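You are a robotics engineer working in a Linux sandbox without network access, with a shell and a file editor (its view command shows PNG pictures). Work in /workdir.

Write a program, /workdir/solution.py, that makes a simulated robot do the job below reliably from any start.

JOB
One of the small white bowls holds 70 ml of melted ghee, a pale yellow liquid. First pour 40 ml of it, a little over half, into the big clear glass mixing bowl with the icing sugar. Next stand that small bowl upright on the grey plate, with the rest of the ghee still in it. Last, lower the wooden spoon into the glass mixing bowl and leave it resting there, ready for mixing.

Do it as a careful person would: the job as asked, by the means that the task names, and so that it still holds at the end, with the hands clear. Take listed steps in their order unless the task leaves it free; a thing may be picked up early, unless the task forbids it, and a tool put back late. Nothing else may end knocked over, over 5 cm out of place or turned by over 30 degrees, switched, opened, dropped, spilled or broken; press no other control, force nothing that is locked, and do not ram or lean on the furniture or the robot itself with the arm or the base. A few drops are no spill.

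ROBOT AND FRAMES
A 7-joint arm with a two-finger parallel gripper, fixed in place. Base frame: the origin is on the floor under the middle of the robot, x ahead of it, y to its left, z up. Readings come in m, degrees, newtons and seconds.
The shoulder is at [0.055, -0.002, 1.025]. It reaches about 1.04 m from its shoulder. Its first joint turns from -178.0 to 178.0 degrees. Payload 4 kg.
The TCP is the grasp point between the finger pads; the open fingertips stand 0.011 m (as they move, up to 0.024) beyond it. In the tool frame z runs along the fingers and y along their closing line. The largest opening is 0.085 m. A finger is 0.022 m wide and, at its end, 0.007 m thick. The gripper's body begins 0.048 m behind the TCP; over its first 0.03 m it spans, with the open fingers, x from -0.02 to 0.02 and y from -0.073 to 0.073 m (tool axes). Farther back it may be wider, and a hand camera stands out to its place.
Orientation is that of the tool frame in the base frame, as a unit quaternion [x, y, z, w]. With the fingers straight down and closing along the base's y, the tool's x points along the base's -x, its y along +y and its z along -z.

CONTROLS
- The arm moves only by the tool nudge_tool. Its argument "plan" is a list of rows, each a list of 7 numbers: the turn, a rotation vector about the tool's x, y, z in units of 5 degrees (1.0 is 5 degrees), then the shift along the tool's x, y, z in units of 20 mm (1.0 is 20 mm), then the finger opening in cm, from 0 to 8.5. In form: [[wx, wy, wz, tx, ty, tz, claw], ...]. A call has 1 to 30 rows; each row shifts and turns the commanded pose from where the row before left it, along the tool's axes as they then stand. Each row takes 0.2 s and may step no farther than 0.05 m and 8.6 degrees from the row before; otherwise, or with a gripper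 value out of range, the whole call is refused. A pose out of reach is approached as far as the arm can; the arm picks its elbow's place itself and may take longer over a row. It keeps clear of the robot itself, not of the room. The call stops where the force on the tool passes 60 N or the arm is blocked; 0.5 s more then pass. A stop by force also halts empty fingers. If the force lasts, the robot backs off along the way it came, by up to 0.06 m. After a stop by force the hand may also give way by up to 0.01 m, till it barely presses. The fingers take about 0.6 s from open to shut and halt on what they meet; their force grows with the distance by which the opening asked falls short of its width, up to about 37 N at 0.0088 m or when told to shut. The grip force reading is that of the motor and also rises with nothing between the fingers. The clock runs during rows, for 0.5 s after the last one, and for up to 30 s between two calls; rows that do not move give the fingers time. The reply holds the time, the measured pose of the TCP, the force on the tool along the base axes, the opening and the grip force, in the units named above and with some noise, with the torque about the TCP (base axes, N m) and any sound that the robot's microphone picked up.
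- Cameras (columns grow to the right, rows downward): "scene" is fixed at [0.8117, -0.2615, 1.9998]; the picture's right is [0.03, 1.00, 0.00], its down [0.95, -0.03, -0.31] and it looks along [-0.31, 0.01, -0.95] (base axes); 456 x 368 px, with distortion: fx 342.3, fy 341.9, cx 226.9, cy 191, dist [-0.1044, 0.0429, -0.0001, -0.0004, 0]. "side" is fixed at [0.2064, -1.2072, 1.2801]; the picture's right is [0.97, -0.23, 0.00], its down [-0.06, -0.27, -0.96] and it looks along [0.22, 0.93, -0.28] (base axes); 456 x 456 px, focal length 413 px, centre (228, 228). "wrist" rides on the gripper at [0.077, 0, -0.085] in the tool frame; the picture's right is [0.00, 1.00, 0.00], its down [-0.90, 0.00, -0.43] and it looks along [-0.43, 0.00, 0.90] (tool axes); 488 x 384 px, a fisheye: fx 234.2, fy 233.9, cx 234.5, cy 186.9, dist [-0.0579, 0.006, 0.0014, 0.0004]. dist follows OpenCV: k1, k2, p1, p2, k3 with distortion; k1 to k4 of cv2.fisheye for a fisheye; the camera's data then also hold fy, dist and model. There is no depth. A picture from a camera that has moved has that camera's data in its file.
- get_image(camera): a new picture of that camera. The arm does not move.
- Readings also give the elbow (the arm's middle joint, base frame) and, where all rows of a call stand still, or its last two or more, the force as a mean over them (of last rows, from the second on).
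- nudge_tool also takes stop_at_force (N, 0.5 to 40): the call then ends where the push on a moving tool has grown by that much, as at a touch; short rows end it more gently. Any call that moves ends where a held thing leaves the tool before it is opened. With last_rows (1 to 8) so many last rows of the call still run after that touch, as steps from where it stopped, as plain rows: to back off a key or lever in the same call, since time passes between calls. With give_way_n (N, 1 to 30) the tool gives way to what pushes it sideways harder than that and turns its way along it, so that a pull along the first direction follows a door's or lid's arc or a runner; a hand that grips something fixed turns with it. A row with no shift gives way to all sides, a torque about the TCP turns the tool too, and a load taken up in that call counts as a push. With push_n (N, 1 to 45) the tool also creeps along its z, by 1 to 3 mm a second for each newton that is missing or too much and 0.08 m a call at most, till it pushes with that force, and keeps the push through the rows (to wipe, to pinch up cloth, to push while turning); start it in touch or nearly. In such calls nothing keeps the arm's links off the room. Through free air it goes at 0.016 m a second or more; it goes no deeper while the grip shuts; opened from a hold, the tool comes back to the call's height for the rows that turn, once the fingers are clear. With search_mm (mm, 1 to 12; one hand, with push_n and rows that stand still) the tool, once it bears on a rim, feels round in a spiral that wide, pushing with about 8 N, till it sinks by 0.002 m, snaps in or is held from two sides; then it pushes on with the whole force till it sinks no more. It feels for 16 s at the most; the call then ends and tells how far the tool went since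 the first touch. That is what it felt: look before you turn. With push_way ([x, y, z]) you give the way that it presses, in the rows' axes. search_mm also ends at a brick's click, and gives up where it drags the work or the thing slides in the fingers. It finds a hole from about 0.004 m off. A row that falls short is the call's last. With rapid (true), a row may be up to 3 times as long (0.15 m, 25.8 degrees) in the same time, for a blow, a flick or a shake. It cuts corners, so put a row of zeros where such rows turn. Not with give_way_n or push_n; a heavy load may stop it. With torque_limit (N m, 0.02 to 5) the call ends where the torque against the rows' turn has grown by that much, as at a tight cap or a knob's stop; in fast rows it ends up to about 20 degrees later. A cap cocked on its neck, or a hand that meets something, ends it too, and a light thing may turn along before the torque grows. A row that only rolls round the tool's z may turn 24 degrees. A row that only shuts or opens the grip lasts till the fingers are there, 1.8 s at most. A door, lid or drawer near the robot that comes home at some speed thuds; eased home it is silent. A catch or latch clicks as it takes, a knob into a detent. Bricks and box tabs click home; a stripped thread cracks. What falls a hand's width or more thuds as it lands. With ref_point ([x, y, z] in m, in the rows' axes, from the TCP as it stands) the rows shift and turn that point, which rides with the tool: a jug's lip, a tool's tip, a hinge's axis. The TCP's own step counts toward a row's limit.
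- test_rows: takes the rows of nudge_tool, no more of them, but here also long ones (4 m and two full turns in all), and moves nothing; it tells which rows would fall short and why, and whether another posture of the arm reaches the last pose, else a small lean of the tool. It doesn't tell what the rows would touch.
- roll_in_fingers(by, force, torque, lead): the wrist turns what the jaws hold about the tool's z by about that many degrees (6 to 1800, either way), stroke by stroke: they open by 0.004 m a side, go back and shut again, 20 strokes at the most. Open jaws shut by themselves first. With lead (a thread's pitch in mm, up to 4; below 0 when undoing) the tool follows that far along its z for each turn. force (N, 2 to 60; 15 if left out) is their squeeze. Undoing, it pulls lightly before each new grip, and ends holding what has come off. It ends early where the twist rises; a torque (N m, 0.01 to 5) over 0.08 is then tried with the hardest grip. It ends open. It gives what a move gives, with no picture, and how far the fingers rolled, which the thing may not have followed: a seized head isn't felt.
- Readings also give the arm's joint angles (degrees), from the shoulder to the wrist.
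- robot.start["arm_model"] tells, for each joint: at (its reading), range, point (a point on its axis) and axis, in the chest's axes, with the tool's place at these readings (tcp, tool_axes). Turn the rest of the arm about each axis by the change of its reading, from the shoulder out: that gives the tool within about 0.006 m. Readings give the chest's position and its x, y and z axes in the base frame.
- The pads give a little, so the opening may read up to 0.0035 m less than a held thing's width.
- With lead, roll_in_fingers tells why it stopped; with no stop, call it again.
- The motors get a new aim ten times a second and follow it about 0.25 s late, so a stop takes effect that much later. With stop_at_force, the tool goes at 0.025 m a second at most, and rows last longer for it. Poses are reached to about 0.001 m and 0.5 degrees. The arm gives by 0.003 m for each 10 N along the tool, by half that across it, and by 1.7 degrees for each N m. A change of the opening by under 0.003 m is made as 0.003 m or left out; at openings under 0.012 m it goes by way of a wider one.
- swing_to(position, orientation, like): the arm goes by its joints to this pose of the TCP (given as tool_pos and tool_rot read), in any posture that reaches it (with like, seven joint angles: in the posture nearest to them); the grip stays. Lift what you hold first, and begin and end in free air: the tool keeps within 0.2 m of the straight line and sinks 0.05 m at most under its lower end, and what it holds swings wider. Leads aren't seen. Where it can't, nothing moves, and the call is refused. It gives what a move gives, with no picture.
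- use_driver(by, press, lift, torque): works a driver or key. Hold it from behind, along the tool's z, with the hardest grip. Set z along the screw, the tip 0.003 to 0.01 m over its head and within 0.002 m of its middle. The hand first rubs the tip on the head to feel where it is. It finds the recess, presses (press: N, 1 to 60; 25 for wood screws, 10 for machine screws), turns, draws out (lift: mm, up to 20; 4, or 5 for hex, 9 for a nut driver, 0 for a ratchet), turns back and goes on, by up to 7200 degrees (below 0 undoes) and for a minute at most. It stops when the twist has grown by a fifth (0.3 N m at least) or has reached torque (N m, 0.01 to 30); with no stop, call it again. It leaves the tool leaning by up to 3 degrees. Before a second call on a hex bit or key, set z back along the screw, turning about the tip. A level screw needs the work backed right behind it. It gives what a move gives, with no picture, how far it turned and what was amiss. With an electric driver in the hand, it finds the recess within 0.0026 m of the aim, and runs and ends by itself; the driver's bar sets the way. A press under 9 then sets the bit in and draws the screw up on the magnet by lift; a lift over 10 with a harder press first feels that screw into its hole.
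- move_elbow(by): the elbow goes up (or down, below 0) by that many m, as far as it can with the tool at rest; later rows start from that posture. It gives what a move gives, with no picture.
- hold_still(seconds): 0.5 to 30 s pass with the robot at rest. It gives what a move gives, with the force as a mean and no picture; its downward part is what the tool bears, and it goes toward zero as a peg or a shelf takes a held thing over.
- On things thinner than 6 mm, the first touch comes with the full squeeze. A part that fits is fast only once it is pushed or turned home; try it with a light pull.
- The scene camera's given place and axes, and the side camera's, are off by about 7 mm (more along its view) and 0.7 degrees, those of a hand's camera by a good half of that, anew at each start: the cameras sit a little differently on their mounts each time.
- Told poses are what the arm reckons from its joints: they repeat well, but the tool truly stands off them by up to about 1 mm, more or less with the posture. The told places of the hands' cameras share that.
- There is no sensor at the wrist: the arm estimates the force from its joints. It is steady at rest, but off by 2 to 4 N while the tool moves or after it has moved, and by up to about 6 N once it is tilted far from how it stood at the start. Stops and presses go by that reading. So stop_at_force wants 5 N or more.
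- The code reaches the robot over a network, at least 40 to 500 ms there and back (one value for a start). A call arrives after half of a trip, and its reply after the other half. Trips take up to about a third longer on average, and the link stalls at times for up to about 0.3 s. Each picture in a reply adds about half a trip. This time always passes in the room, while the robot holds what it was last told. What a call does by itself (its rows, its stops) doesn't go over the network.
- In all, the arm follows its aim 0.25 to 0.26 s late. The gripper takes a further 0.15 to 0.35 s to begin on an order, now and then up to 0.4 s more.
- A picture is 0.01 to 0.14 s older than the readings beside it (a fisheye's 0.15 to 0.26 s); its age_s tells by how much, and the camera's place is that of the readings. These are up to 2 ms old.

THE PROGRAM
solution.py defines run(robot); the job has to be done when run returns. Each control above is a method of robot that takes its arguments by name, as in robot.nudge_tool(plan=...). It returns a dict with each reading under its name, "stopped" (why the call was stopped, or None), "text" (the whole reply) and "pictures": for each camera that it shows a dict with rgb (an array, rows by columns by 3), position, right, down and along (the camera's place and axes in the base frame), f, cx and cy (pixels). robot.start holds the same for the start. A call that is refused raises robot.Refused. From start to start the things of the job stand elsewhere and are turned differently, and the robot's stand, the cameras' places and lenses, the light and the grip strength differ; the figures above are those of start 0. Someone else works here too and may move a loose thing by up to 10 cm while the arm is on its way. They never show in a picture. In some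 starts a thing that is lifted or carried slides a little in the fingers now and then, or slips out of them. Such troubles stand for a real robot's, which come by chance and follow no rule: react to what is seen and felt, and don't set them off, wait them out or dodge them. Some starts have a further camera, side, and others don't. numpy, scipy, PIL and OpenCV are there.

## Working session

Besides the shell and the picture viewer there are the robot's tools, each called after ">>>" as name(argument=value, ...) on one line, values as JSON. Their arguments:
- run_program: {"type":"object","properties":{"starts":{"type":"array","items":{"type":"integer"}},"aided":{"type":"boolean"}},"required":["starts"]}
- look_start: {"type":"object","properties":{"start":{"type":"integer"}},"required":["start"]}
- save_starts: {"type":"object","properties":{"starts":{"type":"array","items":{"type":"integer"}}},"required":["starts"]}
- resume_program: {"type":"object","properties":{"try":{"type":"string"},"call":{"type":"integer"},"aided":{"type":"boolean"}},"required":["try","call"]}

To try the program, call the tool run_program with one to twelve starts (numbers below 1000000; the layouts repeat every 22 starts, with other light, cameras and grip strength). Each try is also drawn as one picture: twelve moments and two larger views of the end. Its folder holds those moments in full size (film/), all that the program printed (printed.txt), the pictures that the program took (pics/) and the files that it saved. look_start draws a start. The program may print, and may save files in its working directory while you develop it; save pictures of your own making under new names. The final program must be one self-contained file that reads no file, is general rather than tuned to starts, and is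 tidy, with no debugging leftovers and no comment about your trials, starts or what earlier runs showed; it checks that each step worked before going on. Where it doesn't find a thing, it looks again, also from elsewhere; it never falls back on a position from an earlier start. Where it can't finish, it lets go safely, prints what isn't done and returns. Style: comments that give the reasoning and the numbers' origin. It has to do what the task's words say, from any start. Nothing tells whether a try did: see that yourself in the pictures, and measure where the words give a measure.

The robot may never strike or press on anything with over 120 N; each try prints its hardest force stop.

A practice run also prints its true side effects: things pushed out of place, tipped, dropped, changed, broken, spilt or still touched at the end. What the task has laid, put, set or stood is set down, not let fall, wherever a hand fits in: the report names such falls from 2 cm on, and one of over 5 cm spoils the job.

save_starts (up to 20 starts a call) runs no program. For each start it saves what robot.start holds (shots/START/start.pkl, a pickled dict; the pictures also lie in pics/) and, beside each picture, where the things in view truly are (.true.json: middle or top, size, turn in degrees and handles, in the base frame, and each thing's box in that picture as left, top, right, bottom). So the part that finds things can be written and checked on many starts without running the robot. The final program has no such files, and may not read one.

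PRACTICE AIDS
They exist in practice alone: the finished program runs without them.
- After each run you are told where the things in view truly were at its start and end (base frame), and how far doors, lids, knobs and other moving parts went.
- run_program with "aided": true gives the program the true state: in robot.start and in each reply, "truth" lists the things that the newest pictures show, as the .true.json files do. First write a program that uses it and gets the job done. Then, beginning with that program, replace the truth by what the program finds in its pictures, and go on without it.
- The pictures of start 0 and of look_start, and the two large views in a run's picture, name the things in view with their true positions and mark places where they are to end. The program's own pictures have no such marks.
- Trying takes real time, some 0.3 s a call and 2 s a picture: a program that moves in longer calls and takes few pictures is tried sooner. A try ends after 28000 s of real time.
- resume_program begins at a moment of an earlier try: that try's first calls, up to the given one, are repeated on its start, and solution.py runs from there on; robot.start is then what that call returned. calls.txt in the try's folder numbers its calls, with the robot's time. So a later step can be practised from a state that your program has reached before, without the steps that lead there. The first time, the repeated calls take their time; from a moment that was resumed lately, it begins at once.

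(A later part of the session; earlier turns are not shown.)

>>> run_program(starts=[112,115,119,131,202,203], aided=true)

```text
start 112: the program crashed; ended at 46 s after 21 calls; force stops 0; side effects: wooden spoon is still touched; picture: runs/032_start112/film.png
truly, at the start (base frame, m): small bowl middle [0.803, -0.169, 0.888], turned 108.0 degrees; mixing bowl middle [0.663, -0.5, 0.919], turned -12.0 degrees; side plate middle [0.326, -0.144, 0.87], turned 89.0 degrees; wooden spoon middle [0.306, -0.521, 0.868], turned -138.0 degrees; dish of chopped pistachios middle [0.55, -0.05, 0.875], turned -90.0 degrees; pinch bowl middle [0.613, -0.261, 0.881], turned -90.0 degrees
truly, at the end (base frame, m): small bowl middle [0.803, -0.169, 0.888], turned 108.0 degrees; mixing bowl middle [0.663, -0.5, 0.919], turned -12.0 degrees; side plate middle [0.326, -0.144, 0.87], turned 89.0 degrees; wooden spoon middle [0.306, -0.521, 0.868], turned -138.0 degrees; spatula middle [0.58, -0.735, 0.864], turned -8.0 degrees; pinch bowl middle [0.613, -0.261, 0.881], turned -90.0 degrees; place mat middle [0.71, -0.466, 0.861], its own corners [[0.47, -0.299, 0.862], [0.47, -0.632, 0.862], [0.95, -0.633, 0.862], [0.95, -0.3, 0.862]], 100% lying open; teaspoon middle [0.59, -0.795, 0.867], turned -5.0 degrees; fluted ramekin middle [0.687, -0.23, 0.879], turned -90.0 degrees
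truly, parts that move: kitchen scale tare button slides from 0 (shut) to 2 (open) mm: -0 at the start, -0 to -0 on the way, -0 at the end
Traceback (most recent call last):
  File "solution.py", line 1428, in run
    show('shut', held)
    ~~~~^^^^^^^^^^^^^^
  File "solution.py", line 1411, in show
    _dbg(f"   {tag} t {r2['time_s']:.1f} w {arm.width*1000:.1f} " + ('' if t is None else f"centre {f.points(t['centre']) * 1000} handle {f.points(t['handles'][0]) * 1000} tilt {t['tilt']}"))
                       ~~^^^^^^^^^^
KeyError: 'time_s'

start 115: the program crashed; ended at 48 s after 21 calls; force stops 0; side effects: wooden spoon is still touched; picture: runs/032_start115/film.png
truly, at the start (base frame, m): small bowl middle [0.81, 0.21, 0.888], turned 173.0 degrees; mixing bowl middle [0.854, -0.129, 0.919], turned -97.0 degrees; side plate middle [0.309, 0.208, 0.87], turned -154.0 degrees; wooden spoon middle [0.249, -0.354, 0.868], turned 76.0 degrees
truly, at the end (base frame, m): small bowl middle [0.81, 0.21, 0.888], turned 173.0 degrees; mixing bowl middle [0.854, -0.129, 0.919], turned -97.0 degrees; side plate middle [0.309, 0.208, 0.87], turned -154.0 degrees; wooden spoon middle [0.249, -0.354, 0.868], turned 76.0 degrees; spatula middle [0.58, -0.335, 0.864], turned -8.0 degrees; teaspoon middle [0.59, -0.395, 0.867], turned -5.0 degrees; nankhatai round middle [0.55, -0.655, 0.873], turned 10.0 degrees
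truly, parts that move: kitchen scale tare button slides from 0 (shut) to 2 (open) mm: -0 at the start, -0 to -0 on the way, -0 at the end
Traceback (most recent call last):
  File "solution.py", line 1428, in run
    show('shut', held)
    ~~~~^^^^^^^^^^^^^^
  File "solution.py", line 1411, in show
    _dbg(f"   {tag} t {r2['time_s']:.1f} w {arm.width*1000:.1f} " + ('' if t is None else f"centre {f.points(t['centre']) * 1000} handle {f.points(t['handles'][0]) * 1000} tilt {t['tilt']}"))
                       ~~^^^^^^^^^^
KeyError: 'time_s'

start 119: the program crashed; ended at 44 s after 23 calls; force stops 0; side effects: wooden spoon is still touched; picture: runs/032_start119/film.png
truly, at the start (base frame, m): small bowl middle [0.799, -0.165, 0.888], turned -78.0 degrees; mixing bowl middle [0.757, -0.452, 0.919], turned 95.0 degrees; side plate middle [0.299, -0.159, 0.87], turned -148.0 degrees; wooden spoon middle [0.406, -0.538, 0.868], turned 89.0 degrees; pinch bowl middle [0.613, -0.211, 0.881], turned -90.0 degrees; dish of chopped pistachios middle [0.55, 0.0, 0.875], turned -90.0 degrees; fluted ramekin middle [0.687, -0.18, 0.879], turned -90.0 degrees
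truly, at the end (base frame, m): small bowl middle [0.799, -0.165, 0.888], turned -78.0 degrees; mixing bowl middle [0.757, -0.452, 0.919], turned 95.0 degrees; side plate middle [0.299, -0.159, 0.87], turned -148.0 degrees; wooden spoon middle [0.408, -0.538, 0.868], turned 89.0 degrees; spatula middle [0.58, -0.685, 0.864], turned -8.0 degrees; teaspoon middle [0.59, -0.745, 0.867], turned -5.0 degrees; place mat middle [0.71, -0.416, 0.861], its own corners [[0.47, -0.249, 0.862], [0.47, -0.582, 0.862], [0.95, -0.582, 0.862], [0.95, -0.249, 0.862]], 100% lying open; pinch bowl middle [0.613, -0.211, 0.881], turned -90.0 degrees; fluted ramekin middle [0.687, -0.18, 0.879], turned -90.0 degrees
truly, parts that move: kitchen scale tare button slides from 0 (shut) to 2 (open) mm: -0 at the start, -0 to -0 on the way, -0 at the end
Traceback (most recent call last):
  File "solution.py", line 1428, in run
    show('shut', held)
    ~~~~^^^^^^^^^^^^^^
  File "solution.py", line 1411, in show
    _dbg(f"   {tag} t {r2['time_s']:.1f} w {arm.width*1000:.1f} " + ('' if t is None else f"centre {f.points(t['centre']) * 1000} handle {f.points(t['handles'][0]) * 1000} tilt {t['tilt']}"))
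                       ~~^^^^^^^^^^
KeyError: 'time_s'

start 131: the program crashed; ended at 43 s after 23 calls; force stops 0; side effects: wooden spoon is still touched; picture: runs/032_start131/film.png
truly, at the start (base frame, m): small bowl middle [0.793, -0.17, 0.888], turned -9.0 degrees; mixing bowl middle [0.652, -0.483, 0.919], turned -177.0 degrees; side plate middle [0.271, -0.018, 0.87], turned -82.0 degrees; wooden spoon middle [0.304, -0.557, 0.868], turned -134.0 degrees
truly, at the end (base frame, m): small bowl middle [0.793, -0.17, 0.888], turned -9.0 degrees; mixing bowl middle [0.652, -0.483, 0.919], turned -177.0 degrees; side plate middle [0.271, -0.018, 0.87], turned -82.0 degrees; wooden spoon middle [0.301, -0.555, 0.868], turned -136.0 degrees; spatula middle [0.58, -0.685, 0.864], turned -8.0 degrees; teaspoon middle [0.59, -0.745, 0.867], turned -5.0 degrees; place mat middle [0.71, -0.416, 0.861], its own corners [[0.47, -0.25, 0.862], [0.47, -0.582, 0.862], [0.95, -0.583, 0.862], [0.95, -0.25, 0.862]], 100% lying open; pinch bowl middle [0.613, -0.211, 0.881], turned -90.0 degrees
truly, parts that move: kitchen scale tare button slides from 0 (shut) to 2 (open) mm: -0 at the start, -0 to -0 on the way, -0 at the end; utensil drawer slides from 0 (shut) to 340 (open) mm: 0 at the start, 0 to 0 on the way, 0 at the end
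Traceback (most recent call last):
  File "solution.py", line 1428, in run
    show('shut', held)
    ~~~~^^^^^^^^^^^^^^
  File "solution.py", line 1411, in show
    _dbg(f"   {tag} t {r2['time_s']:.1f} w {arm.width*1000:.1f} " + ('' if t is None else f"centre {f.points(t['centre']) * 1000} handle {f.points(t['handles'][0]) * 1000} tilt {t['tilt']}"))
                       ~~^^^^^^^^^^
KeyError: 'time_s'

start 202: the program crashed; ended at 35 s after 19 calls; force stops 0; side effects: wooden spoon is still touched; picture: runs/032_start202/film.png
truly, at the start (base frame, m): small bowl middle [0.839, 0.231, 0.888], turned -159.0 degrees; mixing bowl middle [0.854, -0.005, 0.919], turned -81.0 degrees; side plate middle [0.292, 0.463, 0.87], turned 93.0 degrees; wooden spoon middle [0.319, 0.077, 0.868], turned -24.0 degrees; pinch bowl middle [0.613, 0.239, 0.881], turned -90.0 degrees
truly, at the end (base frame, m): small bowl middle [0.839, 0.231, 0.888], turned -159.0 degrees; mixing bowl middle [0.854, -0.005, 0.919], turned -81.0 degrees; side plate middle [0.292, 0.463, 0.87], turned 93.0 degrees; wooden spoon middle [0.319, 0.076, 0.868], turned -24.0 degrees; pinch bowl middle [0.613, 0.239, 0.881], turned -90.0 degrees; place mat middle [0.71, 0.034, 0.861], its own corners [[0.47, 0.201, 0.862], [0.47, -0.132, 0.862], [0.95, -0.133, 0.862], [0.95, 0.2, 0.862]], 100% lying open; spatula middle [0.58, -0.235, 0.864], turned -8.0 degrees; fluted ramekin middle [0.687, 0.27, 0.879], turned -90.0 degrees; dish of chopped pistachios middle [0.55, 0.45, 0.875], turned -90.0 degrees
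truly, parts that move: kitchen scale tare button slides from 0 (shut) to 2 (open) mm: -0 at the start, -0 to -0 on the way, -0 at the end
Traceback (most recent call last):
  File "solution.py", line 1428, in run
    show('shut', held)
    ~~~~^^^^^^^^^^^^^^
  File "solution.py", line 1411, in show
    _dbg(f"   {tag} t {r2['time_s']:.1f} w {arm.width*1000:.1f} " + ('' if t is None else f"centre {f.points(t['centre']) * 1000} handle {f.points(t['handles'][0]) * 1000} tilt {t['tilt']}"))
                       ~~^^^^^^^^^^
KeyError: 'time_s'

start 203: the program crashed; ended at 49 s after 21 calls; force stops 0; side effects: none; picture: runs/032_start203/film.png
truly, at the start (base frame, m): small bowl middle [0.81, 0.21, 0.888], turned 173.0 degrees; mixing bowl middle [0.854, -0.129, 0.919], turned -97.0 degrees; side plate middle [0.309, 0.208, 0.87], turned -154.0 degrees; wooden spoon middle [0.249, -0.354, 0.868], turned 76.0 degrees; pinch bowl middle [0.613, 0.139, 0.881], turned -90.0 degrees
truly, at the end (base frame, m): small bowl middle [0.81, 0.21, 0.888], turned 173.0 degrees; mixing bowl middle [0.854, -0.129, 0.919], turned -97.0 degrees; side plate middle [0.309, 0.208, 0.87], turned -154.0 degrees; wooden spoon middle [0.265, -0.42, 0.868], turned 75.0 degrees; linen drawer middle [0.413, -0.47, 0.742], slid to 0.0 (shut 0.0, open 0.34); spatula middle [0.58, -0.335, 0.864], turned -8.0 degrees; teaspoon middle [0.59, -0.395, 0.867], turned -5.0 degrees; nankhatai round middle [0.55, -0.655, 0.873], turned 10.0 degrees
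truly, parts that move: kitchen scale tare button slides from 0 (shut) to 2 (open) mm: -0 at the start, -0 to -0 on the way, -0 at the end; utensil drawer slides from 0 (shut) to 340 (open) mm: 0 at the start, 0 to 0 on the way, 0 at the end; linen drawer slides from 0 (shut) to 340 (open) mm: 0 at the start, 0 to 0 on the way, 0 at the end
Traceback (most recent call last):
  File "solution.py", line 1428, in run
    show('shut', held)
    ~~~~^^^^^^^^^^^^^^
  File "solution.py", line 1411, in show
    _dbg(f"   {tag} t {r2['time_s']:.1f} w {arm.width*1000:.1f} " + ('' if t is None else f"centre {f.points(t['centre']) * 1000} handle {f.points(t['handles'][0]) * 1000} tilt {t['tilt']}"))
                       ~~^^^^^^^^^^
KeyError: 'time_s'
```

```bash
cd /workdir && ls && cat build.sh && wc -l src/*.py && cat dev/x_grip.py
```

```text
build.sh
dev
pics
runs
shots
solution.py
src
src_012
start0
view
#!/bin/sh
# ./build.sh [extra.py]: development build (debug lines go to a file); FINAL=1 strips them.
cd /workdir
cat src/a_base.py src/b_vision.py src/c_bowl.py src/d_arm.py src/e_plans.py src/f_job.py > /tmp/all.py
if [ -n "$FINAL" ]; then
  grep -v 'print(f"#' /tmp/all.py | sed 's/touched = //' > solution.py
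else
  sed 's/print(f"#/_dbg(f"#/' /tmp/all.py > solution.py
  cat >> solution.py <<'P'


import builtins as _b
def _dbg(s):
    with open("debug.txt", "a") as f:
        f.write(s + "\n")
def print(*a):
    _b.print(*a); _dbg(" ".join(map(str, a)))
P
fi
[ -n "$1" ] && cat "$1" >> solution.py
python3 -c "import ast;ast.parse(open('solution.py').read())"
  141 src/a_base.py
  274 src/b_vision.py
  118 src/c_bowl.py
  196 src/d_arm.py
  212 src/e_plans.py
  449 src/f_job.py
 1390 total


def run(robot):
    np.set_printoptions(suppress=True, precision=1, linewidth=200)
    cook = Cook(robot); arm = cook.arm
    cook.know(MIXING_BOWL)
    cook.examine_bowl()
    def show(tag, held0):
        r2 = robot.get_image(camera='wrist')
        tr = r2['truth'] if isinstance(r2['truth'], list) else r2['truth']['things']
        t = {t['name']: t for t in tr}.get('wooden spoon')
        f = (arm.pose @ held0).inverse()
        _dbg(f"   {tag} t {r2['time_s']:.1f} w {arm.width*1000:.1f} " + ('' if t is None else f"centre {f.points(t['centre']) * 1000} handle {f.points(t['handles'][0]) * 1000} tilt {t['tilt']}"))
    for along, lean in ((-0.035, 10), (0.025, 0), (-0.035, 10), (0.025, 0)):
      try:
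        arm.opening = 0.085
        cook.look_at(SPOON, 0.28)
        spoon = cook.where[SPOON]
        grips = [g for g in (spoon_grip(along, lean, f) for f in (False, True)) if reachable(spoon @ g, overhead(spoon @ g))]
        if not grips: continue
        grip = grips[0]; held = grip.inverse()
        arm.set_opening(SPOON_OPENING)
        arm.swing(spoon @ grip + UP * 0.05)
        spoon = cook.see_lying_spoon(spoon)
        _dbg(f'--- along {along} lean {lean}')
        tool = spoon @ grip
        arm.follow([tool + UP * 0.02], step=0.02)
        arm.follow([tool], step=CREEP, touch=TOUCH)
        arm.set_opening(0)
        show('shut', held)
        if arm.width < 0.008: raise Trouble('missed')
        cook.holding, cook.held, cook.taken_from = SPOON, held, spoon
        arm.follow([drawn_in(tool + UP * 0.04)], step=0.015)
        show('up', held)
        for k in range(12):
            arm.follow([drawn_in(tool + UP * (0.04 + 0.06 * (1 - k % 2)))], step=0.012)
            show('move', held)
        cook.set_spoon_down(spoon)
      except Trouble as e:
        _dbg(f'   trouble {e} {arm.width}'); cook.recover()
    arm.rise()
```

```bash
cd /workdir && cat src/e_plans.py src/d_arm.py
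```

```text
# ---------------------------------------------------------------- plans for the small bowl

CARRY_HEIGHT = 1.06     # of the rim: the foot then clears the mixing bowl by 0.027
LIP_HEIGHT = 1.01       # while pouring: 0.033 over the mixing bowl's rim
PINCH_OPENING = 0.024   # 0.009 to each side of the wall, and narrow enough between neighbours
BOWL_BODY = np.vstack([0.049 * spokes(24), 0.03 * spokes(12) - UP * BOWL_HEIGHT])


def pinch_pose(bowl, lean, depth):
    """The tool on the wall of the standing bowl, with the lower finger corner this deep.

    The pads lie flat on the flared wall. In that plane the fingers lean by `lean`, and the
    place on the rim is the one where this lean points away from the robot, for reach.
    """
    flare, lean = np.radians([BOWL_FLARE, lean])
    round_rim = turn(UP, bearing(outward(bowl.p)) + 180 - np.degrees(np.arctan2(np.tan(lean), np.sin(flare))))
    radial, along = round_rim[:, 0], -round_rim[:, 1]
    down = -np.sin(flare) * radial - np.cos(flare) * UP
    corner = FINGERTIP * np.cos(lean) + FINGER_HALF_WIDTH * np.sin(lean)
    # Set back by 0.0065, the part of the pads that overlaps the wall is centred on the spot.
    place = bowl.p + BOWL_WALL_RADIUS * radial + (depth - corner) * down - 0.0065 * along
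    return Pose(place, axes_from(np.cos(lean) * down + np.sin(lean) * along, along))


def bowl_in_hand(tool, bowl):
    """The bowl in the tool frame, with its x pointing from the fingers to the lip."""
    return tool.inverse() @ Pose(bowl.p, axes_from(bowl.R[:, 2], tool.R[:, 1]))


def overlap(held):
    """How far below the rim the lower finger corner lies."""
    corners = [[x, 0, FINGERTIP] for x in (-FINGER_HALF_WIDTH, FINGER_HALF_WIDTH)]
    return -held.inverse().points(corners)[:, 2].min()


def level(place, yaw):
    """The level bowl; yaw 0 has its lip pointing away from the robot."""
    return Pose(place, turn(UP, bearing(outward(place)) + yaw))


def yaw_of(bowl):
    return wrapped(bearing(bowl.R[:, 0]) - bearing(outward(bowl.p)))


def tipped(ready, tilt):
    """The bowl tipped from its level pose `ready`; the lip only sinks, till it is low."""
    lip = at_height(ready.p + BOWL_WALL_RADIUS * ready.R[:, 0], np.interp(tilt, [0, 35], [ready.p[2], LIP_HEIGHT]))
    axes = ready.R @ turn(Y, tilt)
    return Pose(lip - BOWL_WALL_RADIUS * axes[:, 0], axes)


def lifted(bowl, held):
    """The bowl at carrying height over its place, or as near to that as the arm reaches."""
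    return drawn_in(Pose(at_height(bowl.p, CARRY_HEIGHT), bowl.R) @ held.inverse()) @ held


def plan_pour(held, mixing, most_inward=0.07):
    """The level pose to pour from: the lip over the middle, or as near to it as reach allows."""
    out = outward(mixing.p)
    for inward, yaw in itertools.product(np.arange(0, most_inward + 0.001, 0.005), (-80, -70, -90, -60, -100)):
        axes = turn(UP, bearing(out) + yaw)
        # The stream lands about 0.01 beyond the lip.
        ready = Pose(at_height(mixing.p, CARRY_HEIGHT) - inward * out - (BOWL_WALL_RADIUS + 0.01) * axes[:, 0], axes)
        if reachable(*(tipped(ready, tilt) @ held.inverse() for tilt in (0, 20, 40, 62))):
            return ready
    return None


def plan_stand(held, place):
    """The bowl standing with its rim at this place; near the robot the hand must turn aside."""
    for yaw in sorted(range(-220, 40, 10), key=lambda a: abs(a + 72)):
        bowl = level(place, yaw)
        if reachable((bowl + UP * -0.01) @ held.inverse(), lifted(bowl, held) @ held.inverse()):
            return bowl
    return None


def plan_pinch(bowl, depth, mixing, next_place):
    """The most upright pinch that reaches, for that one holds best against the bowl's weight.

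    If it can, it leaves reach to spare: each degree that the bowl slides round costs 0.007.
    """
    for most_inward, lean in itertools.product((0.01, 0.025, 0.045), range(22, 50, 3)):
        tool = pinch_pose(bowl, lean, depth)
        held = bowl_in_hand(tool, bowl)
        raised = lifted(tool @ held, held)
        if (reachable(tool, tool + UP * 0.05, raised @ held.inverse()) and apart(raised.p, bowl.p) < 0.04
                and apart(raised.p, mixing.p) > min(apart(bowl.p, mixing.p) - 0.002, MIXING_RADIUS + 0.075)
                and (next_place != MIXING_BOWL or plan_pour(held, mixing, most_inward))):
            return tool
    raise Trouble("the bowl of ghee or the mixing bowl is out of reach")


def arc(start, goal, spacing):
    """Level poses of the bowl on a way round the robot, which keeps it in reach."""
    ends = np.array([[apart(b.p, SHOULDER), bearing(outward(b.p)), b.p[2], yaw_of(b)] for b in (start, goal)])
    ends[1, 3] = ends[0, 3] + wrapped(ends[1, 3] - ends[0, 3])
    radius, swept, _, turned = ends[0, 0], *np.abs(ends[1] - ends[0])[1:]
    length = max(np.linalg.norm(goal.p - start.p), np.radians(swept) * radius, turned * 0.006)
    return [level(at_height(SHOULDER + r * heading(a), z), yaw)
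            for r, a, z, yaw in np.linspace(*ends, int(length / spacing) + 2)[1:]]


# ---------------------------------------------------------------- plans for the spoon

SPOON_OPENING = 0.035
SPOON_CARRY_HEIGHT = 1.05       # of its lowest point: the head may droop by 0.07 over the mixing bowl
SPOON_ENTRY_HEIGHT = 1.00       # likewise, for the last look before it goes in
# At rest in the mixing bowl the head lies on the glass and the handle on the rim: the spoon
# then slopes by 29 degrees, with its middle 0.052 off the bowl's axis. Let go steeper, it slides.
REST_SLOPE, REST_OFFSET, REST_HEIGHT = 29.0, 0.052, 0.940
Rest = namedtuple("Rest", "awkward side roll")
# `tool`: in the lying spoon's frame. `held`: the spoon in the tool frame, once the jaws are shut.
Grip = namedtuple("Grip", "awkward tool held opening")
SPOON_ENDS = np.array([[-SPOON_HALF, 0, 0], [SPOON_HALF, 0, 0]])
# Outermost points of the hand camera, of the box opposite it and of the wrist (tool frame).
HAND_BULK = np.array([[x, y, z] for x, ys, zs in ((0.098, (-0.02, 0.02), (-0.077, -0.107)),
                                                  (-0.054, (-0.025, 0.025), (-0.077, -0.112)),
                                                  (0.0, (-0.04, 0.04), (-0.12, -0.16)))
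                      for y in ys for z in zs])


def spoon_grip(along, lean, flipped):
    """The tool in the lying spoon's frame: fingers leaning toward the head by `lean`."""
    z = turn(Y, -lean) @ -UP
    lean = np.radians(lean)
    corner = FINGERTIP * np.cos(lean) + FINGER_HALF_WIDTH * abs(np.sin(lean))
    # The handle is so low that the fingertips must graze the worktop to get round it. Aimed
    # 0.0015 into it, they press with about 3 N. The handle runs through their last 0.008.
    place = at_height(along * X - 0.016 * z, corner - 0.0015 - SPOON_HANDLE_RADIUS)
    return Pose(place, axes_from(z, -X if flipped else X))


def resting(mixing, side, roll):
    """The spoon at rest, its handle `side` degrees round from pointing away from the robot."""
    toward_handle = bearing(outward(mixing.p)) + side
    return Pose(at_height(mixing.p + REST_OFFSET * heading(toward_handle), REST_HEIGHT),
                turn(UP, toward_handle + 180) @ turn(Y, REST_SLOPE) @ turn(X, roll))


def spoon_aloft(tool, held, height):
    """The tool raised till the spoon's lowest point is at this height, and within reach."""
    return drawn_in(tool + UP * (height - (tool @ held).points(SPOON_ENDS)[:, 2].min()))


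def hand_and_glass(tool, mixing):
    """For each outer point of the hand: its height, and how far it is outside the mixing bowl's glass."""
    points = tool.points(np.vstack([HAND_BULK, *hand_parts(SPOON_OPENING)[::2]]))
    wall = np.interp(points[:, 2], MIXING_WALL[1:, 1], MIXING_WALL[1:, 0])
    return points[:, 2], np.linalg.norm(points[:, :2] - mixing.p[:2], axis=1) - wall


def plan_rest(held, mixing):
    """The easiest way to lay the spoon in with this grip, or None.

    The handle sticks out by 0.045, so it is kept from pointing at the wall behind the bowl.
    """
    ways = itertools.product(range(60, 301, 15), range(-40, 41, 10))
    for rest in sorted(Rest((roll / 20) ** 2 + ((side - 180) / 90) ** 4, side, roll) for side, roll in ways):
        tool = resting(mixing, rest.side, rest.roll) @ held.inverse()
        entry = spoon_aloft(tool, held, SPOON_ENTRY_HEIGHT)
        if not reachable(tool, tool + UP * 0.03, entry, spoon_aloft(tool, held, SPOON_CARRY_HEIGHT)):
            continue
        # The hand keeps 0.01 off the glass and over the sugar, which is 0.925 high.
        height, outside = hand_and_glass(tool, mixing)
        clear = (height > MIXING_RIM + 0.01) | (outside < -0.01) & (height > 0.935)
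        if apart(entry.p, tool.p) < 0.07 and clear.all():
            return rest
    return None


def spoon_grips(spoon, mixing, skew):
    """The grips that reach the lying spoon, the easiest first.

    Easiest is a slight pen grip near the middle, with the camera on the side of the head.
    With a `skew` the jaws stand aslant to the handle, and turn it as they shut.
    """
    ways = itertools.product(np.arange(-0.075, 0.041, 0.02), range(-45, 46, 5), (False, True))
    rated = [(((along + 0.035) / 0.04) ** 2 + ((lean - 10) / 25) ** 2 + 3 * flipped, along, lean, flipped)
             for along, lean, flipped in ways]
    for awkward, along, lean, flipped in sorted(rated):
        held = spoon_grip(along, lean, flipped).inverse()
        turned = Pose(along * X, turn(UP, skew)) @ Pose(-along * X)
        tool = spoon @ turned @ held.inverse()
        height, outside = hand_and_glass(tool, mixing)
        if (reachable(tool, tool + UP * 0.07, overhead(tool), spoon_aloft(tool, held, SPOON_CARRY_HEIGHT))
                and tool.points(HAND_BULK)[:, 2].min() > COUNTER + 0.04
                and np.all((height > MIXING_RIM + 0.01) | (outside > 0.04))):
            # Aslant, the handle takes up 0.0005 more of the opening for each degree.
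            yield Grip(awkward, spoon.inverse() @ tool, held, SPOON_OPENING + 0.0005 * abs(skew))


def plan_spoon_grip(spoon, mixing):
    """The grip that best serves both to take the spoon and to lay it in; else any that takes it.

    A spoon that lies far out and crosswise is only reached with a skew.
    """
    least, best = np.inf, None
    farther = mixing + 0.008 * outward(mixing.p)        # two sightings may differ by that
    for skew in (0, 12, -12, 24, -24, 36, -36):
        for grip in spoon_grips(spoon, mixing, skew):
            if grip.awkward >= least:
                break
            rest = plan_rest(grip.held, farther)
            awkward = grip.awkward + (rest.awkward if rest else 100)
            if awkward < least:
                least, best = awkward, grip
        if best:
            return best
    raise Trouble("the spoon is out of reach")


# ---------------------------------------------------------------- the arm

# From robot.start["arm_model"]: the links from shoulder to elbow, wrist and TCP.
SHOULDER = np.array([0.060, 0.0, 1.025])
UPPER_ARM, FOREARM, HAND = 0.4208, 0.3143, 0.3095
# How far the wrist may be from the shoulder; both leave room to the elbow's stops.
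WRIST_NEAREST, WRIST_FARTHEST = 0.30, 0.712
MAST_BEARING = 98.0     # farther left, the arm comes within 0.09 of the robot's own mast
FINGERTIP, FINGER_HALF_WIDTH = 0.024, 0.011     # of the shut fingers, from the TCP
CLEAR_HEIGHT = 1.10     # a swing from here stays 0.05 over the mixing bowl, the tallest thing


class Trouble(Exception):
    """A step did not go as it should."""


def outward(p):
    return unit(at_height(p - SHOULDER, 0))


def pose_at(joints):
    q1, q2, q3, q4, q5, q6, q7 = joints
    upper = turn(UP, q1) @ turn(Y, q2)
    fore = upper @ turn(UP, -q3) @ turn(Y, q4)
    hand = fore @ turn(UP, -q5) @ turn(Y, q6) @ turn(UP, 180 - q7)
    return Pose(SHOULDER + UPPER_ARM * upper[:, 2] + FOREARM * fore[:, 2] + HAND * hand[:, 2], hand)


def wrist_of(pose):
    """From the shoulder to the wrist."""
    return pose.p - HAND * pose.R[:, 2] - SHOULDER


def joints_for(pose):
    """The joint angles for this pose, with the elbow up."""
    wrist = wrist_of(pose)
    span = np.linalg.norm(wrist)

    def corner(a, b, opposite):
        return np.degrees(np.arccos(np.clip((a * a + b * b - opposite * opposite) / (2 * a * b), -1, 1)))

    q1 = bearing(wrist)
    q2 = angle_between(wrist, UP) - corner(UPPER_ARM, span, FOREARM)
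    q4 = 180 - corner(UPPER_ARM, FOREARM, span)
    hand = (turn(UP, q1) @ turn(Y, q2 + q4)).T @ pose.R
    q5 = (90 - bearing(hand[:, 2])) % 180 - 90
    bent = turn(UP, q5) @ hand
    q6 = np.degrees(np.arctan2(bent[0, 2], bent[2, 2]))
    q7 = wrapped(180 - bearing((turn(Y, -q6) @ bent)[:, 0]))
    return np.array([q1, q2, 0, q4, q5, q6, q7])


def reachable(*poses):
    """With room for later corrections: the last two joints stop at 117 and 175 degrees."""
    for pose in poses:
        wrist = wrist_of(pose)
        if not WRIST_NEAREST <= np.linalg.norm(wrist) <= WRIST_FARTHEST + 1e-6 or np.hypot(*wrist[:2]) < 0.17:
            return False
        q1, *_, q6, q7 = joints_for(pose)
        if q1 > MAST_BEARING or abs(q6) > 112 or abs(q7) > 165:
            return False
    return True


def drawn_in(pose):
    """The pose, shifted toward the robot as far as its reach asks."""
    wrist = wrist_of(pose)
    room = np.sqrt(max(WRIST_FARTHEST ** 2 - wrist[2] ** 2, 0))
    return pose + outward(SHOULDER + wrist) * min(room - np.hypot(*wrist[:2]), 0)


def overhead(pose):
    """The pose, raised clear of all things on the worktop."""
    return drawn_in(pose + UP * max(CLEAR_HEIGHT - pose.p[2], 0))


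def viewpoint(target, distance, rolls=(0,)):
    """Poses that point the fingers at the target, which then shows just over their tips.

    They look aslant if they can: from straight above, the ghee mirrors the ceiling light.
    """
    out = outward(target)
    for lean in (35, 45, 25, 15, 5, -5, -15, -25):
        sight = np.sin(np.radians(lean)) * out - np.cos(np.radians(lean)) * UP
        poses = [Pose(target - distance * sight, axes_from(sight, out) @ turn(UP, roll)) for roll in rolls]
        if reachable(*poses):
            return poses
    raise Trouble("a place to be looked at is out of reach")


def hand_parts(opening):
    """The gripper as convex parts (corner points, tool frame), traced from its pictures."""
    half = opening / 2
    tip = FINGERTIP - 0.013 * (opening / 0.085) ** 2        # the fingers draw back as they open

    def part(half_width, outline):
        return np.array([[x, y, z] for x in (-half_width, half_width) for y, z in outline])

    parts = [part(0.022, [(-0.035, -0.048), (0.035, -0.048), (-0.04, -0.08), (0.04, -0.08)])]
    pad = [(half, tip), (half + 0.007, tip), (half + 0.012, tip - 0.012),
           (half + 0.012, tip - 0.040), (half, tip - 0.040)]
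    links = [(half, tip - 0.040), (half + 0.029, tip - 0.047), (0.062, -0.066), (0.062, -0.08), (0.0, -0.08)]
    for side in (-1, 1):
        parts.append(part(FINGER_HALF_WIDTH, [(side * y, z) for y, z in pad]))
        parts.append(part(0.015, [(side * y, z) for y, z in links]))
    return parts


class Arm:
    """The robot's controls in terms of poses, with its latest readings."""

    def __init__(self, robot):
        self.robot = robot
        self.note(robot.start)
        self.opening = min(self.width, 0.085)       # as last ordered
        self.camera_shift = np.zeros(3)

    def note(self, reply):
        self.pose = Pose(reply["tool_pos"], Rotation.from_quat(reply["tool_rot"]).as_matrix())
        self.joints, self.width = np.array(reply["joint angles"]), reply["width"]
        return reply

    def follow(self, path, step=0.04, turn_step=7.0, touch=None):
        """Go through these poses, with at most this shift and turn in each row of 0.2 s.

        With `touch` (N) the move may end on contact; returns whether it did.
        """
        poses, last = [], self.pose
        for goal in path:
            rows = max(np.linalg.norm(goal.p - last.p) / step,
                       np.degrees(np.linalg.norm(last.rotvec_to(goal))) / turn_step)
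            poses += [last.toward(goal, share) for share in np.linspace(0, 1, int(rows) + 2)[1:]]
            last = goal
        options = {"stop_at_force": touch} if touch else {}
        for first in range(0, len(poses), 30):
            batch = [self.pose] + poses[first:first + 30]
            plan = [[*np.degrees(a.rotvec_to(b)) / 5, *a.R.T @ (b.p - a.p) / 0.02, self.opening * 100]
                    for a, b in zip(batch, batch[1:])]
            stopped = self.note(self.robot.nudge_tool(plan=np.array(plan).tolist(), **options))["stopped"]
            if stopped and touch and "force" in stopped:
                return True
            if stopped:
                raise Trouble(stopped)
            if not self.is_at(batch[-1]):
                raise Trouble("the arm fell short of a pose")
        return False

    def is_at(self, goal):
        return np.linalg.norm(goal.p - self.pose.p) < 0.008 and np.linalg.norm(self.pose.rotvec_to(goal)) < 0.05

    def set_opening(self, opening):
        self.opening = opening
        self.note(self.robot.nudge_tool(plan=[[0, 0, 0, 0, 0, 0, opening * 100]]))

    def wait(self, seconds):
        self.note(self.robot.hold_still(seconds=seconds))

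    def rise(self):
        if self.pose.p[2] < CLEAR_HEIGHT - 0.002:
            heights = np.linspace(self.pose.p[2], CLEAR_HEIGHT, 4)[1:]
            self.follow([drawn_in(Pose(at_height(self.pose.p, z), self.pose.R)) for z in heights])

    def swing(self, goal):
        """With an empty hand: up, across by the joints, and down to the goal."""
        self.rise()
        above = overhead(goal)
        with contextlib.suppress(self.robot.Refused):
            reply = self.note(self.robot.swing_to(position=above.p.tolist(), like=joints_for(above).tolist(),
                                                  orientation=Rotation.from_matrix(above.R).as_quat().tolist()))
            if "force" in (reply["stopped"] or ""):
                raise Trouble(reply["stopped"])
        if not self.is_at(above):       # close to the robot's body a swing may be refused or cut short
            self.glide(above)
        if above.p[2] > goal.p[2]:
            self.follow([goal])

    def glide(self, goal, load=((0, 0, 0),)):
        """Like a swing, but in rows, so that no point of the load (tool frame) dips on the way."""
        change, path = joints_for(goal) - self.joints, []
        ends = [pose.points(load)[:, 2].min() for pose in (self.pose, goal)]
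        for share in np.linspace(0, 1, int(np.abs(change).max() / 4) + 2)[1:-1]:
            pose = pose_at(self.joints + share * change)
            dip = np.interp(share, [0, 1], ends) - pose.points(load)[:, 2].min()
            path.append(drawn_in(pose + UP * max(dip, 0)))
        self.follow(path + [goal], turn_step=8.0)

    def hand_view(self):
        view = View(self.robot.get_image(camera="wrist")["pictures"]["wrist"], self.camera_shift)
        for part in hand_parts(self.width):
            view.hide(self.pose.points(part))
        return view

    def scene_view(self):
        return View(self.robot.get_image(camera="scene")["pictures"]["scene"])
```

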